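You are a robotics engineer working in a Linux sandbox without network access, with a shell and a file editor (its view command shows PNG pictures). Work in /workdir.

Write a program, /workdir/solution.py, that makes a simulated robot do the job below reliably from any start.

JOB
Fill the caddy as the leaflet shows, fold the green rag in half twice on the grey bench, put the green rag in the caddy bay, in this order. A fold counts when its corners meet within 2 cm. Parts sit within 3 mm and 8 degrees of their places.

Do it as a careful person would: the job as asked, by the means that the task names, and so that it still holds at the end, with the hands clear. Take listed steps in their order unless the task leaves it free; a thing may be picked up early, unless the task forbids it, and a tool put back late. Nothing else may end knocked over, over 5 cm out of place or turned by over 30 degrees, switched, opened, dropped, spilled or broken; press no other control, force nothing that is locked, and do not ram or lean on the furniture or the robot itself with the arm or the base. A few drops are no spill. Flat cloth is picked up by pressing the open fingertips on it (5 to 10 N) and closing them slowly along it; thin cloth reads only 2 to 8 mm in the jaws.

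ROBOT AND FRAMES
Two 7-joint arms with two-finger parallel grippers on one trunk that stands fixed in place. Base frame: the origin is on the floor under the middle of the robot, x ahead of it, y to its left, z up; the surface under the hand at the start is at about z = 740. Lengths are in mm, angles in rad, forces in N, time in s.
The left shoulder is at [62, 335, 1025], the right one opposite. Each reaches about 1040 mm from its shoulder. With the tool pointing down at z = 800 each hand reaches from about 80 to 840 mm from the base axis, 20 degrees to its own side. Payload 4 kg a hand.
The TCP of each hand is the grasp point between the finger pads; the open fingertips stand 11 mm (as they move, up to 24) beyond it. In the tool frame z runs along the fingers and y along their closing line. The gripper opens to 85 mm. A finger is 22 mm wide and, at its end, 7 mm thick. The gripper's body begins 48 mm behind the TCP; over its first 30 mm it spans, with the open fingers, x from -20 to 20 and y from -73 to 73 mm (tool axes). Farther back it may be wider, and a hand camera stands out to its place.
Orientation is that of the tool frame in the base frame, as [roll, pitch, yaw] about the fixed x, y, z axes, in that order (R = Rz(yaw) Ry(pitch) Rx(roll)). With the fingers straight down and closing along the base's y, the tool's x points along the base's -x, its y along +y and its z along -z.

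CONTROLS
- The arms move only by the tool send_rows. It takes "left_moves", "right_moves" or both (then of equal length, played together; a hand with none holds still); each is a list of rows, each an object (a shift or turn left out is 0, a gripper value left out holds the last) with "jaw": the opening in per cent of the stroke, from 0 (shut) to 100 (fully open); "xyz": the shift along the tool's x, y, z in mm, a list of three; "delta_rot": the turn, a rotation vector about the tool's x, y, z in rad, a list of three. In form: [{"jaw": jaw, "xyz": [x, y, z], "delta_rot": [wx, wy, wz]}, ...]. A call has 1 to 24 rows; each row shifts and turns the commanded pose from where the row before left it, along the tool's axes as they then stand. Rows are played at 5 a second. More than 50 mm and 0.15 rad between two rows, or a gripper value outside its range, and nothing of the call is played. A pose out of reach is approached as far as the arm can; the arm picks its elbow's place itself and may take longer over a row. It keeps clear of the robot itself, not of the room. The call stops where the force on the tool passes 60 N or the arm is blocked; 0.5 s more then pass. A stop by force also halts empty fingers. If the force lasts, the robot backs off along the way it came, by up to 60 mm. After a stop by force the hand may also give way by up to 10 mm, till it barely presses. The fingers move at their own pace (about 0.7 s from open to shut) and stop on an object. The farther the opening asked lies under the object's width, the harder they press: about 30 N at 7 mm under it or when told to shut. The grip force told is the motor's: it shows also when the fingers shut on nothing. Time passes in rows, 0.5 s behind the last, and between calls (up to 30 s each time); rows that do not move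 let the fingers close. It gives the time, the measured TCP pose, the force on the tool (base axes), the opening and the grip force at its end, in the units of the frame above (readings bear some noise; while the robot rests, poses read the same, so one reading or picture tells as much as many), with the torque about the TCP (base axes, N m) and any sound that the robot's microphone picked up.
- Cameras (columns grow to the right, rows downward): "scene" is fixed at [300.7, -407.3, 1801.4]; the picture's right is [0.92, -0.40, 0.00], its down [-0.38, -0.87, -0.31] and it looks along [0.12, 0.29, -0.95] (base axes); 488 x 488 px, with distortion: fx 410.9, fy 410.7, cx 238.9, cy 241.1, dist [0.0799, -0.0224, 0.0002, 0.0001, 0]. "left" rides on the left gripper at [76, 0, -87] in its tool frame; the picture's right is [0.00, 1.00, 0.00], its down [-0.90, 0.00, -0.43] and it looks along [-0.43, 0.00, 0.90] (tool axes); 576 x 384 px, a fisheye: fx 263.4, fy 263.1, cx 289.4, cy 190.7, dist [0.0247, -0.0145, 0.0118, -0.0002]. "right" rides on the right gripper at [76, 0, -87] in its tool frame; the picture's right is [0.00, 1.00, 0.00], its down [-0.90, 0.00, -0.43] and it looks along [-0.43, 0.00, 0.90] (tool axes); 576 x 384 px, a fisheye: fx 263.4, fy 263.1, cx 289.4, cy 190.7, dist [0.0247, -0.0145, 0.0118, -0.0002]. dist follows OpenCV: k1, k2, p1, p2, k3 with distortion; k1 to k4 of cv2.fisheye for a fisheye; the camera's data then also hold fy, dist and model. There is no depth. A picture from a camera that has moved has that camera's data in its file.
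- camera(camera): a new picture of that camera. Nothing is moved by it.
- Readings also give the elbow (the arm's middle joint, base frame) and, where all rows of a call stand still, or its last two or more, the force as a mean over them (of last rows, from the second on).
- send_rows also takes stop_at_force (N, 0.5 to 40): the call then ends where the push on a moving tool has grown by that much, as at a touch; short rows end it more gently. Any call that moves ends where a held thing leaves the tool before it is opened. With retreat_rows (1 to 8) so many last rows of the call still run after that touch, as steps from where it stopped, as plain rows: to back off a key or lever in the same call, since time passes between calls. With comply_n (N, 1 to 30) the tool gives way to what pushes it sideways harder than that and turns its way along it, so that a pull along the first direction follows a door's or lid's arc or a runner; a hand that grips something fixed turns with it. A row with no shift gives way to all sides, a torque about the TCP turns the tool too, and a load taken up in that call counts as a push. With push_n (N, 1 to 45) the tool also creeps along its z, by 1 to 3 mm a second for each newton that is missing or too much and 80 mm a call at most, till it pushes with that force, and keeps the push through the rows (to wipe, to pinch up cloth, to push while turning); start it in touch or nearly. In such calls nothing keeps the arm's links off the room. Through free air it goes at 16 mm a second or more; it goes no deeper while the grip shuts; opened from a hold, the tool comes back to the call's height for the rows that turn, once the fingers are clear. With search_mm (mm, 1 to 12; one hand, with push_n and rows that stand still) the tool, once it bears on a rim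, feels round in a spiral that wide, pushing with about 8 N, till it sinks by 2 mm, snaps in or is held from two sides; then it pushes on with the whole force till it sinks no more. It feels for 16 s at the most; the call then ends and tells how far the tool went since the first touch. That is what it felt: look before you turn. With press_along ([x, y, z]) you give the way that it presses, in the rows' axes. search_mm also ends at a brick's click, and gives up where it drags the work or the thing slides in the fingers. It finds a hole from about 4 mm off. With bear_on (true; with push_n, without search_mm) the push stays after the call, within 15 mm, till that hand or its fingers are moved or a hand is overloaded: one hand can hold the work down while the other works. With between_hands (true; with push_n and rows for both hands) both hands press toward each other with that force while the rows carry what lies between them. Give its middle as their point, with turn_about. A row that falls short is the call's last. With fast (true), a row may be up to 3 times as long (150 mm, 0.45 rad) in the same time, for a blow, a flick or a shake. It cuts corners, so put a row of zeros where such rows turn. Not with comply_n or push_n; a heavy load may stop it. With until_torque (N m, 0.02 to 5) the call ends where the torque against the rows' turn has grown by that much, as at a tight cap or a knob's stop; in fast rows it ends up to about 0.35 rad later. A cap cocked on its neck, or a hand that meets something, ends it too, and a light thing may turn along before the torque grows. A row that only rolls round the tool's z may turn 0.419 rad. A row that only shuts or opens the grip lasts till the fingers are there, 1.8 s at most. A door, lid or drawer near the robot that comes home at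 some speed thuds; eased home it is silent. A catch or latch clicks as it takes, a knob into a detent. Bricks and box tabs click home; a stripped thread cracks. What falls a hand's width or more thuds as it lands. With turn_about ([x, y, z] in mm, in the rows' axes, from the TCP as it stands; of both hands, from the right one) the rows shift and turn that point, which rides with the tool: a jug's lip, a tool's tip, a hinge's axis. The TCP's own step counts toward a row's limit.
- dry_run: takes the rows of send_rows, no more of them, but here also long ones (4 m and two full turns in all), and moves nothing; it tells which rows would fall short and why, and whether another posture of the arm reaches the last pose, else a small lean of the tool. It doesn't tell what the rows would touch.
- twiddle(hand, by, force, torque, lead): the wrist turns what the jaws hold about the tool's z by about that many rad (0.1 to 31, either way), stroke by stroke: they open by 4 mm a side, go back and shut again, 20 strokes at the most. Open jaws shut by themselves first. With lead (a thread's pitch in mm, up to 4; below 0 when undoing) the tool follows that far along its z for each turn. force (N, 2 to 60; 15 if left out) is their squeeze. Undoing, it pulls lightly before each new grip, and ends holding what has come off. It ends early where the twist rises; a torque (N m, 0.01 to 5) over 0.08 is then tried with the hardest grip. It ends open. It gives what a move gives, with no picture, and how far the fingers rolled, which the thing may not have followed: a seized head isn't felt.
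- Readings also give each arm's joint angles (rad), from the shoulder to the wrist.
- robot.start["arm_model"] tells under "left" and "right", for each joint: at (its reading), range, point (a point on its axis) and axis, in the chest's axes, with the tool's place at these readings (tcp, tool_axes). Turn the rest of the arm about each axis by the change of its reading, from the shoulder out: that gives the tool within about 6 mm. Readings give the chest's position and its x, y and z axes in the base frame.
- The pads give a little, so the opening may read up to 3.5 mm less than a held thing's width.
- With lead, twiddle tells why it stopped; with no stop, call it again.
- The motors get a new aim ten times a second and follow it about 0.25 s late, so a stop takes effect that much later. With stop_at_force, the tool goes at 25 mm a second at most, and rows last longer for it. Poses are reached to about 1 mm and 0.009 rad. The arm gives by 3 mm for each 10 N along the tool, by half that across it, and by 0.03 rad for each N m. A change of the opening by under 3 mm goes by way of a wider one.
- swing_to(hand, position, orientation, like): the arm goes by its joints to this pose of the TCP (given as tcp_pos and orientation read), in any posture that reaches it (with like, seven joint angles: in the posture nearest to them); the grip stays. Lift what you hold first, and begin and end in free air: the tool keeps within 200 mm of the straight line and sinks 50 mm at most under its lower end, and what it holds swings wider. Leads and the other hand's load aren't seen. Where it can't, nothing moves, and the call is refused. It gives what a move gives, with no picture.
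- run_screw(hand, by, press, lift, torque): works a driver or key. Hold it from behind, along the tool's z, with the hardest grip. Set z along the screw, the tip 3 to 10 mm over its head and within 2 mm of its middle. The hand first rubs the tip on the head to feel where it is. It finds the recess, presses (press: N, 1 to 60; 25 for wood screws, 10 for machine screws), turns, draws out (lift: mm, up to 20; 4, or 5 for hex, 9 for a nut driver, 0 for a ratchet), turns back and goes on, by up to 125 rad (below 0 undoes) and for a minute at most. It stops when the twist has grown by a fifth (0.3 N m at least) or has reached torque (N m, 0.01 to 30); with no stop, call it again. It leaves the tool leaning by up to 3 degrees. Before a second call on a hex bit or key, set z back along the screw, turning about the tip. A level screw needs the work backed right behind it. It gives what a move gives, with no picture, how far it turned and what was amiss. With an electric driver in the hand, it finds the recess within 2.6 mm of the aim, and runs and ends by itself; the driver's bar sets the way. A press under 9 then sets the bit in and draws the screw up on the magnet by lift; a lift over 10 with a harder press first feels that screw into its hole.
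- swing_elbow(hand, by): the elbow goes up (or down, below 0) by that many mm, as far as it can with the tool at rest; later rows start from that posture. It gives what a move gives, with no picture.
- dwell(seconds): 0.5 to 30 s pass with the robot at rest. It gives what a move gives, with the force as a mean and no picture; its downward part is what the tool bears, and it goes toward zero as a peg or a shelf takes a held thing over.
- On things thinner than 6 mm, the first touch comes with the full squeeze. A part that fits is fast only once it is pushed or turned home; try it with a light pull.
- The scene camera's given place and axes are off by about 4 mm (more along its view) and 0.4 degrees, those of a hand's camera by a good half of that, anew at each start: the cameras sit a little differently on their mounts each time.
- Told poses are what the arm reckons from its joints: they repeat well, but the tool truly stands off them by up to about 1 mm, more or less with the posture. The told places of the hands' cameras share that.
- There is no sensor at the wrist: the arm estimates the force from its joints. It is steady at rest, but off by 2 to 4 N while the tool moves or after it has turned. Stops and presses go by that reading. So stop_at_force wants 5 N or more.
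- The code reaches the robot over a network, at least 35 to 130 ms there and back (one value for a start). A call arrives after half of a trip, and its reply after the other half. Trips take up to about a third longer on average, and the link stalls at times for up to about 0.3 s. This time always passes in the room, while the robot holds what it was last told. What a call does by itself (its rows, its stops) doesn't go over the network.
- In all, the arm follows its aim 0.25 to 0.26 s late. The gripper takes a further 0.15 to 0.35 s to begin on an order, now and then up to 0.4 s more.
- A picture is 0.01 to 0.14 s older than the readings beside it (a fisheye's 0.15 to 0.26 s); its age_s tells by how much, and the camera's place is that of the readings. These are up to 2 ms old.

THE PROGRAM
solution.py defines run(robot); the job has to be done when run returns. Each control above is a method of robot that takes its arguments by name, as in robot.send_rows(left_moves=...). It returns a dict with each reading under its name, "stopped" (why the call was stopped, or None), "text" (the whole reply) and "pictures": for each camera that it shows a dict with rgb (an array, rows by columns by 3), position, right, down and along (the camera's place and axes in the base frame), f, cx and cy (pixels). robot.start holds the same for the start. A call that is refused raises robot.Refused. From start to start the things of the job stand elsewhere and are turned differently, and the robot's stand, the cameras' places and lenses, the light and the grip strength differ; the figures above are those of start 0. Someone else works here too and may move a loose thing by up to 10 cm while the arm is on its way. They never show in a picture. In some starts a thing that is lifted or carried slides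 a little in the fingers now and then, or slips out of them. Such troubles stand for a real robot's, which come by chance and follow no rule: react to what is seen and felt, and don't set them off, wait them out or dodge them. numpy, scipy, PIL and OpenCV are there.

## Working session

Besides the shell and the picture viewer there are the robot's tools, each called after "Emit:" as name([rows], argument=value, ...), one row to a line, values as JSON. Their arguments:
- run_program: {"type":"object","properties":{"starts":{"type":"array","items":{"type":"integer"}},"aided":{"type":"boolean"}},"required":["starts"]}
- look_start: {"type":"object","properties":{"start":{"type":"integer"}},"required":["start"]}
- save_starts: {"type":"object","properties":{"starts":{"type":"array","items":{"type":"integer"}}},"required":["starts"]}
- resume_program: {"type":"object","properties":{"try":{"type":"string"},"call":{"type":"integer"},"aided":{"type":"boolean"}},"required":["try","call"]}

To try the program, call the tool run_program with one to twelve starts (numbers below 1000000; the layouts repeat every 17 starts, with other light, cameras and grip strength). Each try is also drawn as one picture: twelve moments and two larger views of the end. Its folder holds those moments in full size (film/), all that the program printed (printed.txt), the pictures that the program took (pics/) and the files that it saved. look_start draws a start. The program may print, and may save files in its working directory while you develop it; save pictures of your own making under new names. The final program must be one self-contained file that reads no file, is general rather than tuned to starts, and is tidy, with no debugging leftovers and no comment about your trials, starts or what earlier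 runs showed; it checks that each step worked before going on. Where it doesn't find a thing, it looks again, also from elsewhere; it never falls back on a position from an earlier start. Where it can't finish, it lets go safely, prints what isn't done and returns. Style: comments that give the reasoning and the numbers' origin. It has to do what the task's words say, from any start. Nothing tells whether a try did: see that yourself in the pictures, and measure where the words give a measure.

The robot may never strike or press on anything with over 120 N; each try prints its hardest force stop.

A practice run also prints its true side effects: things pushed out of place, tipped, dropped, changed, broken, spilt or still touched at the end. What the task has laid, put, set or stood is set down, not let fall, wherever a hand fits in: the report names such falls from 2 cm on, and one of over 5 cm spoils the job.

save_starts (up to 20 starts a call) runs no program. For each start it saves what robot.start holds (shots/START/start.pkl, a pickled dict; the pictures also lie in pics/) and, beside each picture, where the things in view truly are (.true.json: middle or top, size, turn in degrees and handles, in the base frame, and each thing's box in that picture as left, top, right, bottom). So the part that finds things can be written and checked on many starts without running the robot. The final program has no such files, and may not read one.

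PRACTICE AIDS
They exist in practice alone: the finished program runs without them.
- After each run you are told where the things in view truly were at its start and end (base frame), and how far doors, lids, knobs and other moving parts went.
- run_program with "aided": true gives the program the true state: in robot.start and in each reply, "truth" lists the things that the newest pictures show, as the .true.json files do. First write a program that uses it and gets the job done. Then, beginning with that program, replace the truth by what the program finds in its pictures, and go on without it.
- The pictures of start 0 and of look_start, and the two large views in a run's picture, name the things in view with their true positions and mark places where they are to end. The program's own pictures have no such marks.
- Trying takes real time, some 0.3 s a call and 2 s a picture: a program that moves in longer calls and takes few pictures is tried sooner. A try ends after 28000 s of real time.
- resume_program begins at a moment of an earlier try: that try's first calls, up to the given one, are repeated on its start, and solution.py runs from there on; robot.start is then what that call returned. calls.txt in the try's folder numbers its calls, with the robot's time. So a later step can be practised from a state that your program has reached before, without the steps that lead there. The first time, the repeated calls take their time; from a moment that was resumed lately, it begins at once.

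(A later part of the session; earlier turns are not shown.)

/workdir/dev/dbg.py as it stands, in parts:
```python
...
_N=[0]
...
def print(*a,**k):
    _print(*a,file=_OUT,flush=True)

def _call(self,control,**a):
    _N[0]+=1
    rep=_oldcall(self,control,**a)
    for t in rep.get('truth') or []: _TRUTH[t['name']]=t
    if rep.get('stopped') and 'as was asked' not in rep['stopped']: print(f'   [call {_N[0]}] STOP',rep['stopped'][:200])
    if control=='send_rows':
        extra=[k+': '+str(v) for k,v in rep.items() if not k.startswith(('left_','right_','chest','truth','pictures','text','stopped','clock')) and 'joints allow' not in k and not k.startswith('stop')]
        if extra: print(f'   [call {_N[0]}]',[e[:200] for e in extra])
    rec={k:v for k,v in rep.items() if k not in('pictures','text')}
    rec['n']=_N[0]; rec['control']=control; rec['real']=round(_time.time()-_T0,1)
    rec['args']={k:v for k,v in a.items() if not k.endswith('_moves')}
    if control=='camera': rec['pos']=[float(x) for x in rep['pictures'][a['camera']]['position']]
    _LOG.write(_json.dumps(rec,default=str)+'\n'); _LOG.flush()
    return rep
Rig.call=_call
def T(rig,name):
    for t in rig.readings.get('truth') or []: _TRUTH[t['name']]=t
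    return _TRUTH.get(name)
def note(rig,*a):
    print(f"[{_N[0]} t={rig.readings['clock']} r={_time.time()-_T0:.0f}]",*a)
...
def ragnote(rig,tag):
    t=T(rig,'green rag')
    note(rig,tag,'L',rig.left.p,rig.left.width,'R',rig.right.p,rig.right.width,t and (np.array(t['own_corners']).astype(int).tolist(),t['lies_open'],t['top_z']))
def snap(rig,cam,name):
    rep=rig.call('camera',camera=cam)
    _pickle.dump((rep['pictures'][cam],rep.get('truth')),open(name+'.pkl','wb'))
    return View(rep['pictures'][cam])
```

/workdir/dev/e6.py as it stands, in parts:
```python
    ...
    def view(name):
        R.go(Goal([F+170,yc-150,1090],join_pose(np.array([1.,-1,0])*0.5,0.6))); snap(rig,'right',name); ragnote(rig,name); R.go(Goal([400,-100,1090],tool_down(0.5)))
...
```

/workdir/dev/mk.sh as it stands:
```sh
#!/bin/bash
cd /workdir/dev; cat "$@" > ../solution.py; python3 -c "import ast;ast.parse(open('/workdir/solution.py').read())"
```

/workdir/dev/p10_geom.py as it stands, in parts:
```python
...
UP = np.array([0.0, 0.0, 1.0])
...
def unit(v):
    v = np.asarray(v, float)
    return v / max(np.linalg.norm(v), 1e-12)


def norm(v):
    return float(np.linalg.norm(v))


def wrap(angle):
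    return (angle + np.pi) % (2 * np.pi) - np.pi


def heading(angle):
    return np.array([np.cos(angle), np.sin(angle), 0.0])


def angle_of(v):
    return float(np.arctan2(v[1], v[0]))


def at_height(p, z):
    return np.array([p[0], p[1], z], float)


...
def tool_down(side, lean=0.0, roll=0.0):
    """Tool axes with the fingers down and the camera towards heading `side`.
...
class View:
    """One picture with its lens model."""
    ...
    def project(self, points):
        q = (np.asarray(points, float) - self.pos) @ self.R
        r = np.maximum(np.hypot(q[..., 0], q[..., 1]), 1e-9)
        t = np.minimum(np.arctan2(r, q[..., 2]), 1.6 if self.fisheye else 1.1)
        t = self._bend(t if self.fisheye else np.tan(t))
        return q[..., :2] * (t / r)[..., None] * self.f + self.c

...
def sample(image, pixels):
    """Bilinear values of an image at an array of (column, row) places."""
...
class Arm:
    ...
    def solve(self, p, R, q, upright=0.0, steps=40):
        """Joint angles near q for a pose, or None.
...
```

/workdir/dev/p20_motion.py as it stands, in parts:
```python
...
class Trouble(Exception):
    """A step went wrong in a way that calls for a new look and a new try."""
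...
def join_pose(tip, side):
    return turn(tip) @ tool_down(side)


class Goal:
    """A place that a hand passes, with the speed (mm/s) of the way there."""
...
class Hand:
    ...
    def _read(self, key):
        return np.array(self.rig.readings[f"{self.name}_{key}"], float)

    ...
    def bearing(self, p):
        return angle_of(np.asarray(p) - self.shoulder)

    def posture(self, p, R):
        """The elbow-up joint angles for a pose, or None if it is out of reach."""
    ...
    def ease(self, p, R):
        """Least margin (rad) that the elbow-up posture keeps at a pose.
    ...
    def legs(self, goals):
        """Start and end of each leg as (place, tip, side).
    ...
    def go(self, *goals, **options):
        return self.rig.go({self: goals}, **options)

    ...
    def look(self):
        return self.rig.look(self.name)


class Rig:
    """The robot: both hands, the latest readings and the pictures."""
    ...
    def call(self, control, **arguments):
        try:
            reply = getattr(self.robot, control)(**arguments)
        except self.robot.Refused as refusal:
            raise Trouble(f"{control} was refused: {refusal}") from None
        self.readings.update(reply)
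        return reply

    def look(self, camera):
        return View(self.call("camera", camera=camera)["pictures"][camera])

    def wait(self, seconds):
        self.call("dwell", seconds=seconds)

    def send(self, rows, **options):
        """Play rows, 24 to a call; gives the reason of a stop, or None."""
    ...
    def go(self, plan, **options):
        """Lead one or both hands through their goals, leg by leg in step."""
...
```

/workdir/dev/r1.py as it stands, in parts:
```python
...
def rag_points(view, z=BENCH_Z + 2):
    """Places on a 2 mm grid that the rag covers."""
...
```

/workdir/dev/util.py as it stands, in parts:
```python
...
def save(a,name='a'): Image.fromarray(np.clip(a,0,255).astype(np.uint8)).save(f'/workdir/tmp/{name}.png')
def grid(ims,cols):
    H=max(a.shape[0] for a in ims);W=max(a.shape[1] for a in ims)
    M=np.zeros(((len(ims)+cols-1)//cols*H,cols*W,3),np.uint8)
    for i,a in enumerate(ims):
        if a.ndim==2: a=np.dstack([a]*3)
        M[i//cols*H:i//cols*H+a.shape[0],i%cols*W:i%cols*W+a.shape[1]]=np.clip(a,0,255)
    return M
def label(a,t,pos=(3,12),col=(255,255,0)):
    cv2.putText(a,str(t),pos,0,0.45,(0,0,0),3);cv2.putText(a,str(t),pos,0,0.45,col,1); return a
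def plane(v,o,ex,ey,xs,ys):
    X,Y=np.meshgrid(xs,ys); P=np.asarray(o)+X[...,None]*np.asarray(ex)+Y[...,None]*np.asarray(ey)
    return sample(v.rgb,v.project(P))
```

Emit:
resume_program(try="012_start0", call=37, aided=true)

```text
start 0: the program ran to its end; ended at 367 s after 146 calls; force stops 0; side effects: none; picture: runs/013_start0/film.png
truly, at the start (base frame, mm): paint caddy middle [492.0, -81.0, 757.0], turned -95.0 degrees; orange dropper bottle middle [410.0, -421.0, 787.0], turned -20.0 degrees; brown dropper bottle middle [363.0, -315.0, 779.0], turned 171.0 degrees; grey dropper bottle middle [343.0, -450.0, 779.0], turned -26.0 degrees; yellow pigment jar middle [598.0, -497.0, 761.0], turned -53.0 degrees; white rinsing cup middle [408.0, -501.0, 772.0], turned 14.0 degrees; red stippling brush middle [460.0, -385.0, 818.0], turned -90.0 degrees; green rag middle [520.0, 229.0, 759.0], its own corners [[514.0, 293.0, 763.0], [443.0, 257.0, 745.0], [611.0, 113.0, 741.0], [623.0, 260.0, 741.0]], 35% lying open; grey bench top [725.0, -20.0, 740.0], turned -90.0 degrees; caddy bay top [487.0, -143.0, 746.0], turned -95.0 degrees; bottle board middle [465.0, -385.0, 753.0], turned -90.0 degrees; paint caddy leaflet middle [811.0, -142.0, 873.0], turned -83.0 degrees
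truly, at the end (base frame, mm): paint caddy middle [492.0, -81.0, 757.0], turned -95.0 degrees; orange dropper bottle middle [410.0, -421.0, 787.0], turned -20.0 degrees; brown dropper bottle middle [363.0, -315.0, 779.0], turned 171.0 degrees; grey dropper bottle middle [343.0, -450.0, 779.0], turned -26.0 degrees; yellow pigment jar middle [598.0, -497.0, 761.0], turned -53.0 degrees; white rinsing cup middle [408.0, -501.0, 772.0], turned 14.0 degrees; red stippling brush middle [460.0, -385.0, 818.0], turned -90.0 degrees; green rag middle [543.0, 283.0, 754.0], its own corners [[579.0, 371.0, 758.0], [604.0, 346.0, 760.0], [422.0, 200.0, 755.0], [536.0, 197.0, 743.0]], 30% lying open; grey bench top [725.0, -20.0, 740.0], turned -90.0 degrees; caddy bay top [487.0, -143.0, 746.0], turned -95.0 degrees; paint caddy leaflet middle [811.0, -142.0, 873.0], turned -83.0 degrees; bottle board middle [465.0, -385.0, 753.0], turned -90.0 degrees
```

```bash
cd /workdir; cut -c1-230 runs/013_start0/out.txt; python3 - <<'E'
import sys; sys.path.insert(0,'dev')
from util import *
ims=[]
for k in range(13):
    for n in 'ab':
        p,t=pickle.load(open(f'runs/013_start0/{n}{k}.pkl','rb')); v=View(p); a=v.rgb.copy()
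        th={x['name']:x for x in t}
        ims.append(label(a[30:300,165:415].copy(),f'{n}{k}'))
save(grid(ims,6),'m')
E
```

```text
[10 t=116.3 r=301] 0 (38, 50, 6, 0, 0, 8, 0) c [480. 297. 741.] w 2.5 2.5 F [0.9 0.5 5.2] z 765.9 dt 5.0 corner in tool [-26.9  17.5  14.3] z 799.0
[14 t=120.1 r=310]    moved [-10. -10.   3.]
[21 t=131.2 r=330] 1 (38, 50, 10, 0, 0, 8, 0) c [470. 287. 744.] w 2.5 2.5 F [-0.7  1.3 10.2] z 765.8 dt 4.7 corner in tool [-35.6  -2.   11.3] z 800.0
[25 t=135.3 r=337]    moved [-6. -2.  4.]
[32 t=148.1 r=359] 2 (45, 62, 6, 0, 0, 8, 0) c [464. 285. 748.] w 2.9 2.9 F [-0.2  1.4  6.4] z 765.8 dt 6.3 corner in tool [-39.4   6.7   1.6] z 811.0
[36 t=151.9 r=370]    moved [ -1. -10.   6.]
[43 t=163.4 r=389] 3 (30, 44, 6, 0, 0, 8, 0) c [463. 275. 754.] w 2.5 2.5 F [-1.4  0.9  6. ] z 764.2 dt 4.8 corner in tool [-28.9   0.6   8.5] z 803.0
[47 t=167.2 r=400]    moved [-10.   1.   1.]
[54 t=177.6 r=418] 4 (38, 50, 6, 0, 0, 3, 0) c [453. 276. 755.] w 2.5 2.5 F [0.3 1.3 5.2] z 764.3 dt 3.4 corner in tool [-33.9  10.4   9.6] z 802.0
[58 t=181.7 r=427]    moved [  9. -24. -12.]
[65 t=202.6 r=478] 5 (38, 50, 6, 0, 0, 8, 1) c [462. 252. 743.] w 6.1 2.1 F [-5.6  1.9  6. ] z 769.4 dt 10.4 corner in tool [-20.4 -17.2  25.8] z 790.0
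[69 t=206.8 r=490]    moved [ 4. -5. -2.]
[76 t=224.9 r=525] 6 (30, 50, 6, 0, 0, 8, 1) c [466. 247. 741.] w 2.5 2.5 F [-4.7  0.7  4.9] z 770.5 dt 5.0 corner in tool [ 0.1 -1.1 27. ] z 791.0
[80 t=228.7 r=536]    moved [-5. -7.  4.]
[87 t=248.2 r=575] 7 (38, 50, 6, 0.4, 0, 8, 0) c [461. 240. 745.] w 5.1 2.5 F [-0.2 -0.3  6. ] z 766.9 dt 8.4 corner in tool [-41.   -0.9  20.6] z 811.0
[91 t=252.0 r=587]    moved [ -4. -12.  -4.]
[98 t=266.1 r=616] 8 (38, 50, 6, 0.7, 0, 8, 0) c [457. 228. 741.] w 3.2 3.2 F [ 0.7 -0.3  5.6] z 767.5 dt 5.2 corner in tool [-22.7  -7.7  48.5] z 791.0
[102 t=270.0 r=629]    moved [-4. -4.  0.]
[109 t=289.1 r=671] 9 (38, 50, 6, 0, 0.1, 8, 0) c [453. 224. 741.] w 7.2 5.1 F [-1.1  0.   5.9] z 769.9 dt 11.0 corner in tool [-43.9  -3.3  28.1] z 789.0
[113 t=292.9 r=684]    moved [-13.  -7.   2.]
[120 t=328.1 r=765] 10 (38, 50, 6, 0, 0.25, 8, 0) c [439. 218. 743.] w 2.9 2.9 F [0.  1.3 5.1] z 766.5 dt 28.0 corner in tool [-40.2  -4.9  26.8] z 789.0
[124 t=331.8 r=773]    moved [-4. -9. -2.]
[131 t=348.2 r=799] 11 (30, 36, 6, 0, 0, 8, 0) c [435. 209. 741.] w 3.6 3.6 F [-1.   0.4  5.7] z 765.8 dt 9.1 corner in tool [-22.1  -1.3   7.1] z 806.0
[135 t=351.9 r=805]    moved [-10.   2.   0.]
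[142 t=362.5 r=820] 12 (38, 50, 3, 0, 0, 8, 0) c [425. 211. 741.] w 3.6 3.2 F [-1.2  1.   3.1] z 765.8 dt 3.8 corner in tool [-35.6   2.2   8.8] z 806.0
[146 t=366.6 r=826]    moved [ -3. -11.  14.]
```

View /workdir/tmp/m.png

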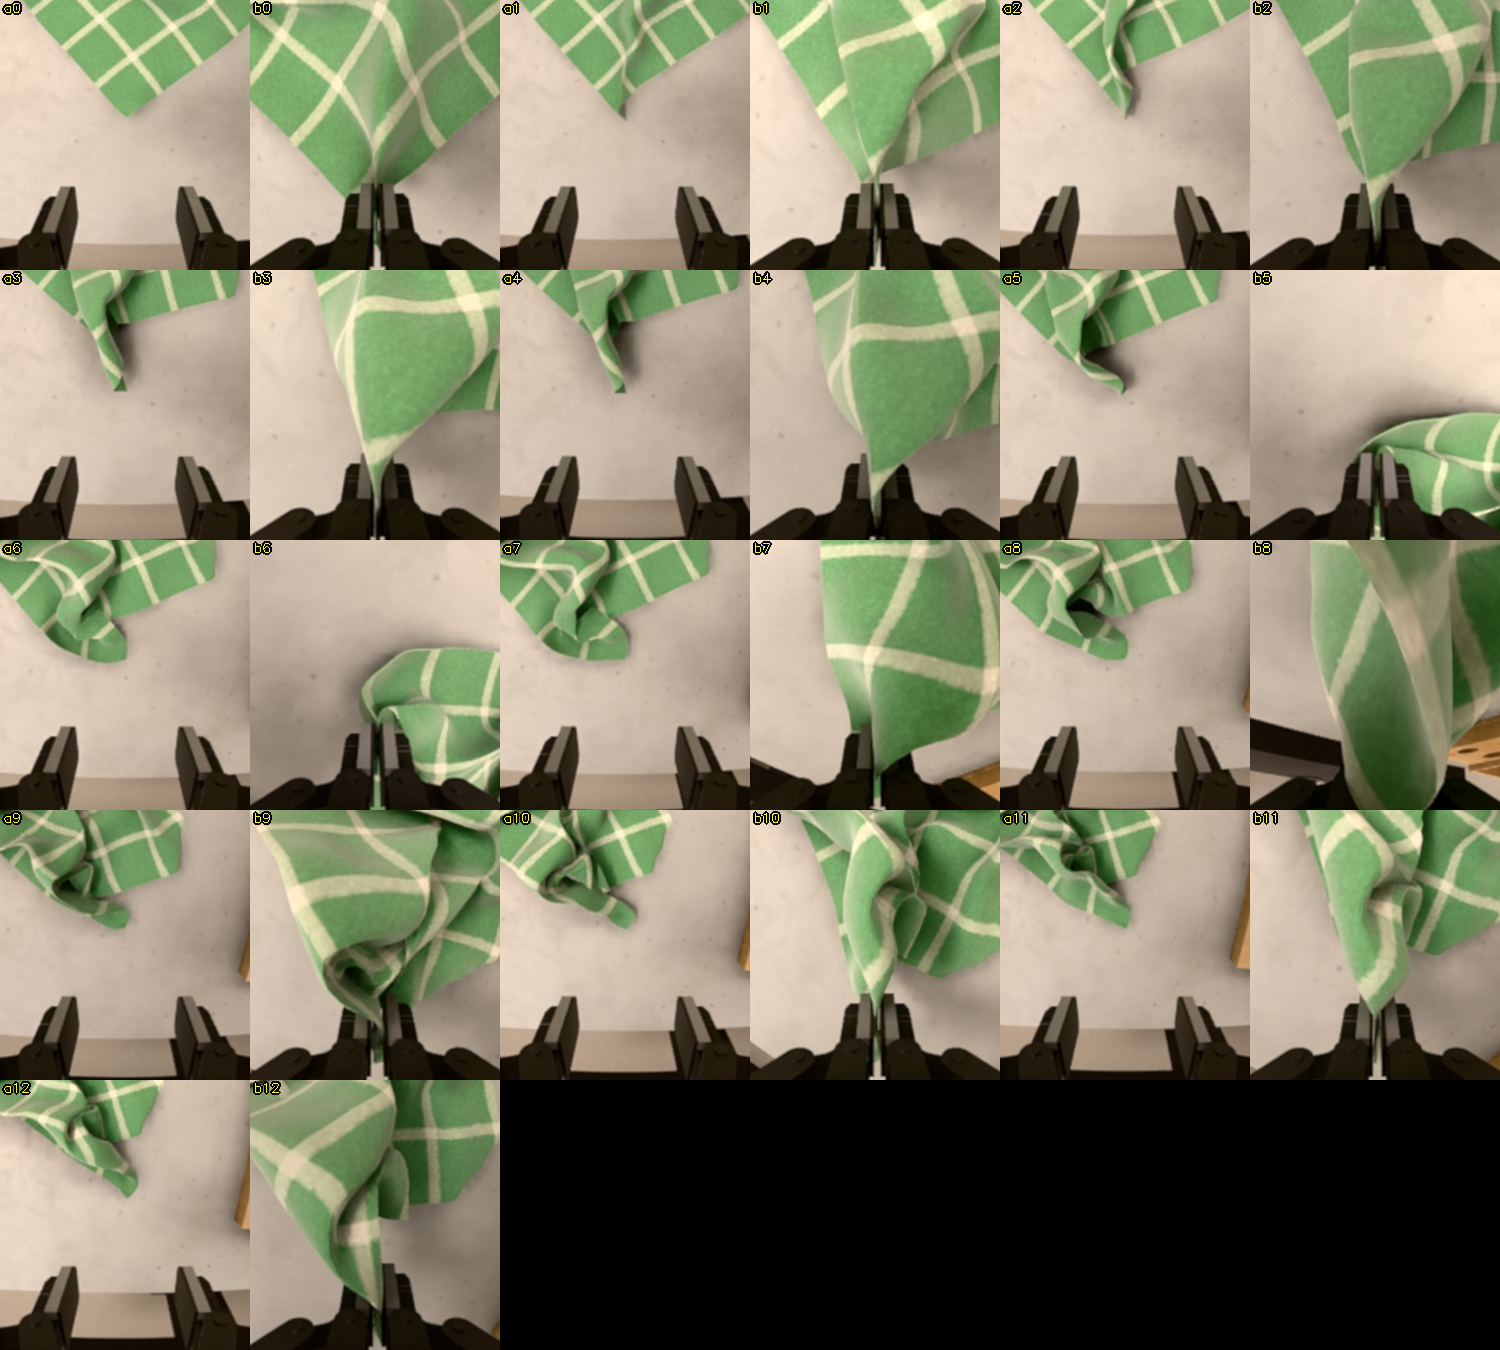

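```bash
cd /workdir && python3 - <<'E'
import sys; sys.path.insert(0,'dev')
from util import *
exec(open('dev/r1.py').read().split('def tipoff')[0])
ims=[]
for f,ci,cj in (('runs/013_start0/a0.pkl',2,3),('runs/012_start0/v3.pkl',2,3),('runs/012_start13/v3.pkl',2,3),('runs/009_start0/a8.pkl',None,None),('runs/012_start6/v3.pkl',0,1),('runs/012_start7/v1.pkl',1,0)):
    p,t=pickle.load(open(f,'rb')); v=View(p); c=np.array({x['name']:x for x in t}['green rag']['own_corners'],float)
    if ci is None: ci=int(np.argmin(c[:,0])); print(c)
    P=rag_points(v); near=P[np.linalg.norm(P[:,:2]-c[ci,:2],axis=1)<70]; a=angle_of(near.mean(0)-c[ci])
    im=plane(v,at_height(c[ci],741),heading(a+np.pi/4),heading(a-np.pi/4),np.arange(-30,200,0.5),np.arange(-30,200,0.5)).copy()
    for k in range(0,200,10):
        cv2.line(im,(60+2*k,0),(60+2*k,8+8*(k%50==0)),(255,0,0)); cv2.line(im,(0,60+2*k),(8+8*(k%50==0),60+2*k),(255,0,0))
    cv2.circle(im,(60,60),2,(255,0,0),-1)
    ims.append(label(im,f'{f[5:]} corner {ci}',(5,450)))
save(grid(ims,3),'m')
E
```

```text
[[694. 468. 741.]
 [668. 245. 743.]
 [476. 292. 741.]
 [581. 414. 777.]]
```

View /workdir/tmp/m.png

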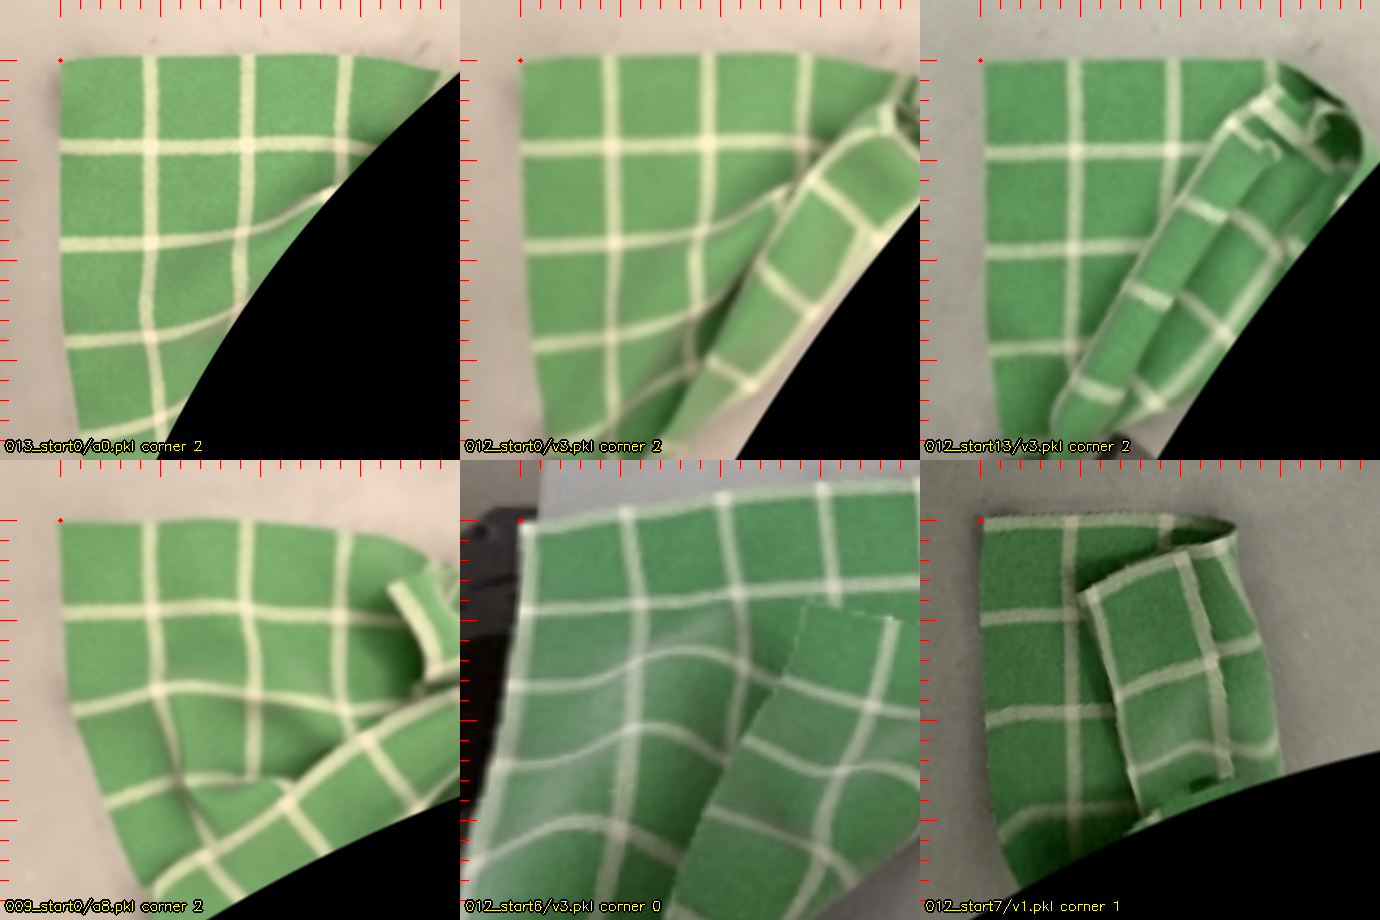

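```bash
cd /workdir && python3 - <<'E'
import json,glob,numpy as np
for f in sorted(glob.glob('runs/0*/log.jsonl')):
    D=[]
    for l in open(f):
        for t in json.loads(l).get('truth') or []:
            if t['name']=='green rag':
                c=np.array(t['own_corners']); D.append([np.linalg.norm(c[i]-c[j]) for i,j in((0,1),(1,2),(2,3),(3,0),(0,2),(1,3))])
    if D: print(f,np.max(D,0).round())
E
```

```text
runs/005_start0/log.jsonl [ 82. 221. 147. 116. 206. 180.]
runs/005_start12/log.jsonl [108.  71. 160.  99.  61. 202.]
runs/005_start16/log.jsonl [142.  49. 171.  75.  98. 213.]
runs/005_start4/log.jsonl [108. 108. 149. 109.  77. 190.]
runs/005_start9/log.jsonl [123. 174. 141.  93. 123. 215.]
runs/006_start0/log.jsonl [ 86. 233. 156. 125. 220. 191.]
runs/007_start0/log.jsonl [128. 258. 194. 116. 240. 222.]
runs/008_start0/log.jsonl [245. 248. 256. 160. 350. 287.]
runs/009_start0/log.jsonl [225. 270. 220. 158. 316. 235.]
runs/010_start0/log.jsonl [116. 231. 170. 238. 228. 304.]
runs/010_start1/log.jsonl [126. 259.  52. 251. 285. 228.]
runs/010_start7/log.jsonl [131. 183. 245. 275. 124. 383.]
runs/011_start0/log.jsonl [225. 248. 160. 206. 254. 269.]
runs/011_start13/log.jsonl [150. 185. 172. 137.  97. 212.]
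runs/011_start3/log.jsonl [210. 196. 222. 198. 127. 301.]
runs/011_start4/log.jsonl [113. 229. 149. 220. 200. 256.]
runs/012_start0/log.jsonl [147. 234. 221. 270. 255. 327.]
runs/012_start13/log.jsonl [208. 271. 252. 272. 320. 374.]
runs/012_start15/log.jsonl [182. 289. 187. 292. 300. 357.]
runs/012_start3/log.jsonl [162. 239. 240. 260. 313. 292.]
runs/012_start6/log.jsonl [274. 276. 180. 230. 211. 325.]
runs/012_start7/log.jsonl [157. 249. 149. 276. 304. 301.]
runs/013_start0/log.jsonl [ 35. 242. 222. 240. 244. 224.]
```

```bash
cd /workdir && cat > dev/r2.py <<'E'


# --------------------------------------------------------------------- rag
BENCH_Z = 740.0
X, Y = np.array([1.0, 0, 0]), np.array([0, 1.0, 0])
SIDE = 294.0

def balanced(view):
    a = cv2.GaussianBlur(view.rgb.astype(np.float32), (0, 0), 0.7) + 6
    l = np.log(a)
    gr, gb = l[..., 1] - l[..., 0], l[..., 1] - l[..., 2]
    grey = (np.abs(gr) < 0.22) & (np.abs(gb) < 0.25) & (a[..., 1] > 60)
    return gr - np.median(gr[grey]), gb - np.median(gb[grey]), l[..., 1]

class Corner:
    def __init__(self, index, p, ahead, back):
        self.index, self.p, self.ahead, self.back = index, p, ahead, back

class Sheet:
    """The rag as one picture shows it, mapped onto the bench top."""
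    STEP = 2.0

    def __init__(self, view, z=BENCH_Z + 1.5):
        self.view, self.z = view, z
        gr, gb, light = balanced(view)
        self.green = np.minimum(gr, gb)
        self.colour = np.dstack([gr, gb, light])
        self.origin = np.array([100.0, -400.0, z])
        gx, gy = np.meshgrid(np.arange(900.0), np.arange(1200.0), indexing="ij")
        g = sample(self.green, view.project(self.origin + np.dstack([gx, gy, 0 * gx])))
        core = cv2.erode((g > 0.1).astype(np.uint8), np.ones((7, 7))) > 0
        if core.sum() < 500:
            raise Trouble("the rag is not in view")
        self.level = float(np.median(g[core]))
        m = (g > 0.42 * self.level).astype(np.uint8)
        m = cv2.morphologyEx(m, cv2.MORPH_OPEN, np.ones((3, 3)))
        m = cv2.morphologyEx(m, cv2.MORPH_CLOSE, cv2.getStructuringElement(cv2.MORPH_ELLIPSE, (21, 21)))
        line = max(cv2.findContours(m, cv2.RETR_EXTERNAL, cv2.CHAIN_APPROX_NONE)[0], key=cv2.contourArea)
        self.area = cv2.contourArea(line)
        self.mask = cv2.drawContours(np.zeros_like(m), [line], 0, 1, -1)
        ring = ndimage.gaussian_filter1d(line[:, 0, ::-1].astype(float), 1.5, axis=0, mode="wrap")
        if cv2.contourArea(ring.astype(np.float32), True) < 0:
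            ring = ring[::-1]
        ring = np.vstack([ring, ring[:1]])
        run = np.append(0, np.cumsum(np.linalg.norm(np.diff(ring, axis=0), axis=1)))
        at = np.arange(0, run[-1], self.STEP)
        self.outline = self.origin + np.column_stack([np.interp(at, run, ring[:, 0]), np.interp(at, run, ring[:, 1]), 0 * at])
        r, c = np.nonzero(self.mask[::2, ::2])
        self.points = self.origin + 2.0 * np.column_stack([r, c, 0 * r])
        self.middle = self.points.mean(0)

    def at(self, i):
        return self.outline[np.asarray(i) % len(self.outline)]

    def read(self, image, points):
        return sample(image, self.view.project(points))

    def end(self, u):
        """The farthest point along u, and the way into the cloth from there."""
        t = self.outline[np.argmax(self.outline @ u)]
        near = self.points[np.linalg.norm(self.points - t, axis=1) < 55]
        return t, unit(near.mean(0) - t)

    def line(self, i, j):
        pts = self.at(np.arange(i, j, np.sign(j - i)))
        mid = pts.mean(0)
        _, s, vt = np.linalg.svd(pts - mid, full_matrices=False)
        return mid, vt[0] * np.sign(vt[0] @ (pts[-1] - pts[0])), s[1] / np.sqrt(len(pts))

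    def corners(self):
        n = len(self.outline)
        i = np.arange(n)
        a, b = self.at(i + 12) - self.at(i), self.at(i - 12) - self.at(i)
        inner = np.arctan2(np.cross(a, b)[:, 2], (a * b).sum(1)) % (2 * np.pi)
        found = []
        for k in np.nonzero((inner == ndimage.minimum_filter1d(inner, 15, mode="wrap")) & (inner < 2.1))[0]:
            (p, u, ru), (q, v, rv) = self.line(k + 3, k + 26), self.line(k - 3, k - 26)
            if abs(u @ v) > 0.35 or max(ru, rv) > 2.2:
                continue
            c = p + u * np.linalg.solve(np.column_stack([u, -v])[:2], (q - p)[:2])[0]
            corner = Corner(k, c, u, v)
            corner.score = min(self.cell(c, u, v), self.cell(c, v, u))
            corner.white = [self.hem(c, u, v), self.hem(c, v, u)]
            if corner.score > 0.4 and norm(c - self.at(k)) < 9:
                corner.p = c - 7 * (corner.white[0] > 0.5) * v - 7 * (corner.white[1] > 0.5) * u
                found.append(corner)
        return found

    def strips(self, image, c, u, v, across):
        return self.read(image, c + np.arange(6, 38, 2.0)[None, :, None] * u + across[:, None, None] * v).mean(1)

    def cell(self, c, u, v):
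        """How clearly one plain cell and then a pale line follow the edge along u."""
        g = self.strips(self.green, c, u, v, np.arange(0, 64.0))
        return float((min(g[6:35].min(), g[55:].max()) - g[39:52].min()) / max(np.median(g[6:35]), 0.05))

    def hem(self, c, u, v):
        s = self.strips(self.colour, c, u, v, np.arange(-22, 56.0))
        pale = s[22 + 39 + np.argmin(s[61:74, 0] + s[61:74, 1])]
        bench, rim = s[2:10].mean(0), s[16:20].mean(0)
        w = np.array([3, 3, 1.0])
        return float(((rim - bench) * w) @ ((pale - bench) * w) / max(norm((pale - bench) * w) ** 2, 1e-3))

    def straight(self, corner, way):
        """Steps along the outline for which a corner's edge runs on straight."""
        first = corner.ahead if way > 0 else corner.back
        for k in range(20, int(SIDE / self.STEP)):
            i = corner.index + way * k
            now, before = unit(self.at(i + way * 6) - self.at(i - way * 2)), unit(self.at(i - way * 2) - self.at(i - way * 20))
            if now @ before < np.cos(0.45) or now @ first < np.cos(0.65):
                break
        return k


def tipoff(w):
    return np.interp(w, [0, 20, 42, 65, 85], [24.5, 24, 22.5, 18, 11])

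def leaning(hand, p, side, along=None, behind=24.0):
    """The most upright pose with this camera side whose fingertips reach p."""
    to = hand.bearing(p) if along is None else along
    for lean in sorted(np.arange(-0.6, 0.96, 0.05), key=abs):
        R = join_pose(-heading(to + np.pi / 2) * lean, side)
        if hand.ease(p - behind * R[:, 2], R) > 0.08:
            return R
    raise Trouble(f"{hand.name} cannot reach {p}")

def tip(h): return h.p + 24 * h.R[:, 2]
def tg(h, p, side, speed=200, jaw=None):
    R = leaning(h, np.array(p, float), side)
    return Goal(np.array(p, float) - 24 * R[:, 2], R, speed=speed, jaw=jaw)

def aim(hand, target, distance, side):
    to = hand.bearing(target)
    for lean in sorted(np.arange(-0.6, 0.96, 0.05), key=abs):
        R = join_pose(-heading(to + np.pi / 2) * lean, side)
        ray = R @ np.array([-np.sin(0.1), 0, np.cos(0.1)])
        p = target - distance * ray - R @ np.array([76, 0, -87.0])
        if hand.ease(p, R) > 0.08:
            return Goal(p, R)
    raise Trouble("cannot look there")

class Hold:
    """A pinch at p whose pleat runs along `ridge`; the finger towards `still` stays put."""
    def __init__(self, hand, p, ridge, still=None):
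        self.hand, self.p, self.ridge, self.still = hand, at_height(p, BENCH_Z), ridge, still
        b = hand.bearing(p)
        side = angle_of(ridge)
        if abs(wrap(side - b)) > 2.2: side += np.pi
        self.R = leaning(hand, self.p, side, along=side)
        self.twist = wrap(side - angle_of(ridge))
        self.lean = np.arccos(-self.R[2, 2])

def pinch(rig, hold, w=48, push=6, lift=25):
    h, R = hold.hand, hold.R
    tcp = hold.p + UP * (3 + 11 * abs(R[2, 0])) - R[:, 2] * tipoff(w)
    h.go(Goal(at_height(h.p, max(h.p[2], tcp[2] + 130)), jaw=w), Goal(tcp + UP * 130, R), Goal(tcp + UP * 14, R), Goal(tcp + UP * 2, R, speed=50))
    shift = np.zeros(3) if hold.still is None else R[:, 1] * np.sign(R[:, 1] @ hold.still) * w / 16
    rows = [{'jaw': 100 * w / 85}] * 2 + [{'jaw': 100 * j / 85, 'xyz': (R.T @ shift * (k > 0)).tolist()} for k, j in enumerate(list(np.linspace(w, 0, 9)[1:]) + [0])] + [{'jaw': 0}]
    rig.send({h: rows}, push_n=push, press_along=(R.T @ -UP).tolist())
    w0 = h.width
    h.go(Goal(h.p + UP * lift, speed=80)); rig.send({h: [{'jaw': 0}]})
    c = corners(rig); i = int(np.argmin(np.linalg.norm(c - tip(h), axis=1)))
    ragnote(rig, f'PINCH {h.name} lean {hold.lean:.2f} still {hold.still is not None} w {w0} {h.width} corner {i} {R.T @ (c[i] - tip(h))}')
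    return h.width > 1.5

def release(rig, holds, w=50):
    rig.send({h: [{'jaw': 100 * w / 85}] for h in holds})
    rig.go({h: [Goal(h.p + UP * 130)] for h in holds})

def stretch(rig, most):
    """Left hand pulls away from the right one till the cloth is taut."""
    L = rig.left
    d = unit(tip(L) - tip(rig.right))
    n = int(max(most - norm(tip(L) - tip(rig.right)), 0) / 10) + 1
    stop = rig.send({L: [{'xyz': (L.R.T @ d * 10).tolist()}] * n}, stop_at_force=6)
    span = norm(tip(rig.left) - tip(rig.right))
    ragnote(rig, f'stretched {span:.0f} {bool(stop)} F {L.force} {rig.right.force}')
    return span
E
cat > dev/e9.py <<'E'
def prep(rig):
    hs=(rig.left,rig.right)
    rig.go({h:[Goal(at_height(h.p,max(h.p[2],1080)),tool_down(h.bearing(h.p)))] for h in hs})
    for h in hs:
        q=h.posture(h.p,h.R)
        if np.abs(q-h.q).max()>0.8: rig.call('swing_to',hand=h.name,position=h.p.tolist(),orientation=h._read('orientation').tolist(),like=q.tolist())
def area(rig):
    b=T(rig,'grey bench')
    if b is None:
        rig.left.go(Goal([450,250,1100],tool_down(0))); rig.left.look(); rig.wait(0.5); b=T(rig,'grey bench')
    c=T(rig,'paint caddy'); a=np.radians(c['yaw'])
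    ymax=c['centre'][1]+165*abs(np.sin(a))+105*abs(np.cos(a))
    top=b['top'] if b else [725,-120]
    return top[0]-415,ymax,top[1]+620
class Job:
    def __init__(s,rig):
        s.rig=rig; s.L,s.R=rig.left,rig.right; s.k=0
        s.F,s.y0,s.y1=area(rig); s.x0=max(s.F+45,350); s.yc=min((s.y0+s.y1)/2,s.y0+235)
        note(rig,'area',s.F,s.y0,s.y1)
        s.oneside=np.random.default_rng().random()<0.6
    def see(s,hand,target,dist,side,tag):
        hand.go(aim(hand,at_height(target,740),dist,side)); s.k+=1
        v=snap(s.rig,hand.name,f'v{s.k:02d}{tag}'); ragnote(s.rig,f'v{s.k:02d}{tag}'); return Sheet(v)
    def park(s):
        s.R.go(Goal(at_height(s.R.p,max(s.R.p[2],950))),Goal([450,s.y0-200,1060],tool_down(0.5)))
    def top(s,tag='',target=None):
        return s.see(s.L,[s.x0+130,s.yc] if target is None else target,470,0.0,tag)
    def pair(s,x,z,span,sides,speed=200):
        return (tg(s.L,[x,s.yc+span/2,z],sides[0],speed),tg(s.R,[x,s.yc-span/2,z],sides[1],speed))
    def both(s,*pairs): return s.rig.go({s.L:[p[0] for p in pairs],s.R:[p[1] for p in pairs]})
    def open_up(s,sheet):
        rig,L,R=s.rig,s.L,s.R
        t,d=sheet.end(heading(0.3))
        if not pinch(rig,Hold(L,t+30*d,d)): release(rig,[L]); return None
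        Q=np.array([s.x0,s.y0+120,740]); w=heading(np.arcsin(np.clip((s.y1-70-Q[1])/370,0.2,0.6)))
        L.go(Goal(L.p+UP*30+Y*50,speed=80),tg(L,at_height(Q+Y*60+X*100,1000),0),tg(L,Q+UP*420,0)); rig.wait(0.8); ragnote(rig,'hang')
        L.go(tg(L,Q+UP*350,0),tg(L,Q+w*370+UP*15,0,150))
        sheet=s.see(R,Q+w*110,340,0.8,'tail')
        t,d=sheet.end(-w)
        b=heading(R.bearing(t)); ridge=unit(d+b)
        if not pinch(rig,Hold(R,t+36*d,ridge)): release(rig,[L,R]); return None
        return (0.0,np.pi/2)
    def plan(s,sheet):
        cs=sheet.corners(); opts=[]
        note(s.rig,'corners',[(c.p[:2].round().tolist(),round(c.score,2),np.round(c.white,2).tolist(),2*sheet.straight(c,1),2*sheet.straight(c,-1)) for c in cs],'area',round(sheet.area/SIDE**2,2))
        def hold(hand,c,e,n): return Hold(hand,c+33*e+14*n,n,e if s.oneside else None)
        def add(score,cl,el,nl,cr,er,nr):
            try: hl,hr=hold(s.L,cl,el,nl),hold(s.R,cr,er,nr)
            except Trouble: return
            if abs(wrap(angle_of(cl-cr)-np.pi/2))>1.75: return
            opts.append((score-60*hr.lean-30*abs(wrap(angle_of(cl-cr)-np.pi/2)),score>900,hl,hr))
        # the outline runs anticlockwise: on the near edge, from left to right
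        for a in cs:
            for b in cs:
                d=b.p-a.p
                if 250<norm(d)<315 and unit(d)@a.ahead>0.9 and -unit(d)@b.back>0.9: add(1000,a.p,a.ahead,a.back,b.p,b.back,b.ahead)
            for way in (1,-1):
                k=sheet.straight(a,way); run=2*k
                while norm(sheet.at(a.index+way*k)-a.p)<225 and k<200: k+=1
                if k>=200: continue
                i=a.index+way*k; e=unit(sheet.at(i-way*28)-sheet.at(i-way*4)); n=np.cross(UP,e)*-way
                if way>0: add(run,a.p,a.ahead,a.back,sheet.at(i)+n*4,e,n)
                else: add(run,sheet.at(i)+n*4,e,n,a.p,a.back,a.ahead)
        return max(opts,key=lambda o:o[0]) if opts else None
    def lay(s,sides):
        rig,L,R=s.rig,s.L,s.R
        span=norm(tip(L)-tip(R))
        rig.go({h:[Goal(h.p+UP*110)] for h in (L,R)})
        s.both(s.pair(s.x0+20,1060,max(span-15,165),sides))
        span=stretch(rig,min(400,s.y1-s.y0-70))-7
        s.both(s.pair(s.x0,1060,span,sides)); rig.wait(1); ragnote(rig,'hung')
        s.both(s.pair(s.x0-10,1020,span,sides),s.pair(s.x0+290,755,span,sides,150)); ragnote(rig,'laid')
        return span
    def fold(s,span,sides):
        rig,L,R=s.rig,s.L,s.R
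        s.k+=1; snap(rig,'left',f'v{s.k:02d}farL'); snap(rig,'right',f'v{s.k:02d}farR')
        c=corners(rig); back=np.sort(c[:,0])[:2].mean(); a,b=s.x0+290,back+14
        note(rig,'trail offset',a-np.sort(c[:,0])[:2])
        s.both(*[s.pair(a+(b-a)*t,z,span,sides,150) for t,z in((0.2,800),(0.5,840))]); ragnote(rig,'mid')
        snap(rig,'left',f'v{s.k:02d}midL'); snap(rig,'right',f'v{s.k:02d}midR')
        s.both(*[s.pair(a+(b-a)*t,z,span,sides,100) for t,z in((0.8,800),(0.95,770))]); ragnote(rig,'near')
        snap(rig,'left',f'v{s.k:02d}nearL'); snap(rig,'right',f'v{s.k:02d}nearR')
        s.both(s.pair(b,750,span,sides,50)); ragnote(rig,'down')
        rows={}
        for h,out in ((L,Y),(R,-Y)):
            rows[h]=[{'jaw':0}]*2+[{'jaw':100*j/85,'xyz':(h.R.T@out*3*(k>0)).tolist()} for k,j in enumerate(list(np.linspace(0,48,9)[1:])+[48])]+[{}]
        for h in (L,R): rig.send({h:rows[h]},push_n=3,press_along=(h.R.T@-UP).tolist())
        ragnote(rig,'opened')
        rig.go({h:[Goal(h.p+UP*20,speed=60),Goal(h.p+UP*130)] for h in (L,R)})
        s.park(); s.top('folded')
    def spread(s):
        rig,L,R=s.rig,s.L,s.R
        sheet=s.top('start',[s.x0+130,s.y0+130])
        for it in range(5):
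            opt=s.plan(sheet) if it else None; final=False
            if opt is None: sides=s.open_up(sheet)
            else:
                _,final,hl,hr=opt; note(rig,'plan',opt[:2],hl.p,hr.p)
                sides=(hl.twist,hr.twist)
                if not pinch(rig,hl,lift=12): release(rig,[L]); sides=None
                elif not pinch(rig,hr,lift=12): release(rig,[L,R]); sides=None
            if sides is not None:
                span=s.lay(sides)
                if final and max(L.width,R.width)<3.1 and min(L.width,R.width)>1.5 and 150<span<215:
                    note(rig,'SPREAD OK',it); s.fold(span,sides); return True
                release(rig,[L,R])
            s.park(); sheet=s.top()
def run(robot):
    rig=Rig(robot)
    try:
        prep(rig)
        rig.right.go(Goal([450,-300,1080],tool_down(0)))
        Job(rig).spread()
    except Trouble as e: note(rig,'TROUBLE',e)
E
python3 - <<'E'
import sys; sys.path.insert(0,'/workdir/dev')
from util import *
import time
exec(open('/workdir/dev/p20_motion.py').read()); exec(open('/workdir/dev/r2.py').read())
ims=[]
fs=['runs/013_start0/a0.pkl','runs/009_start0/a8.pkl']+[f for n in('v1','v2','v3','v4') for f in sorted(glob.glob(f'runs/012_start*/{n}.pkl'))]
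for f in fs:
    p,t=pickle.load(open(f,'rb')); v=View(p); t0=time.time(); s=Sheet(v); cs=s.corners()
    im=plane(v,s.middle,[0,-1,0],[-1,0,0],np.arange(-200,200,1.6),np.arange(-200,200,1.6)).copy()
    px=lambda p:(int((200-(p[1]-s.middle[1]))/1.6),int((200-(p[0]-s.middle[0]))/1.6))
    for q in s.outline: cv2.circle(im,px(q),0,(255,0,255))
    for c in cs:
        cv2.circle(im,px(c.p),4,(255,0,0)); label(im,f'{c.score:.2f} {c.white[0]:.1f} {c.white[1]:.1f}',px(c.p))
        for w in(1,-1): cv2.circle(im,px(s.at(c.index+w*s.straight(c,w))),3,(0,0,255),-1)
    ims.append(label(im,f[5:]))
print(time.time()-t0)
save(grid(ims,6),'m')
E
```

```text
0.21145033836364746
```

View /workdir/tmp/m.png

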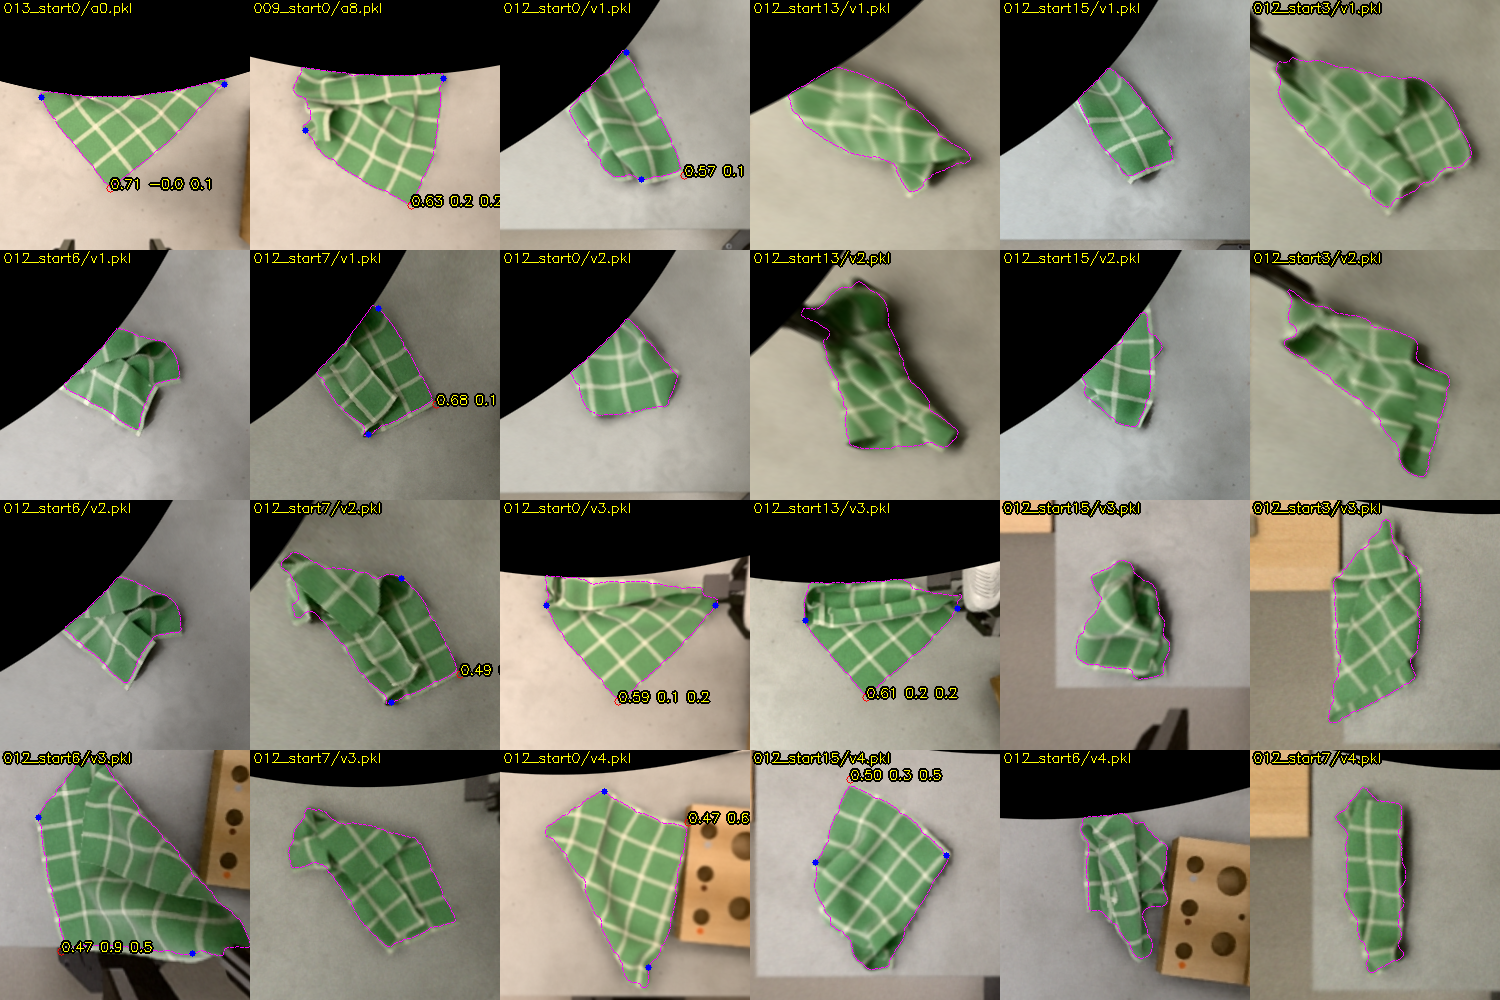

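```bash
cd /workdir && python3 - <<'E'
s=open('dev/dbg.py').read()
s=s.replace("def T(rig,name):","""_oldgo=Rig.go
def _go(self,plan,**o):
    for h,goals in plan.items():
        worst=(9,)
        for a,b in h.legs(goals):
            for t in np.linspace(0.1,1,8):
                p=a[0]+t*(b[0]-a[0]); R=join_pose(a[1]+t*(b[1]-a[1]),a[2]+t*(b[2]-a[2])); e=h.ease(p,R)
                if e<worst[0]: worst=(round(e,2),p.round(),a[1]+t*(b[1]-a[1]),round(a[2]+t*(b[2]-a[2]),2))
        if worst[0]<-0.05 and _N[0]>0: print('   UNEASY',h.name,worst)
    r=_oldgo(self,plan,**o)
    for h in plan:
        if h.q[5]<0.1 or abs(h.q[2])>1.3: print('   POSTURE',h.name,h.q)
    return r
Rig.go=_go
def T(rig,name):""")
s=s.replace("and not k.startswith('stop')]","and not k.startswith(('stop','hardest'))]")
open('dev/dbg.py','w').write(s)
E
dev/mk.sh p10_geom.py p20_motion.py dbg.py r2.py e9.py
```

```text
(no output)
```

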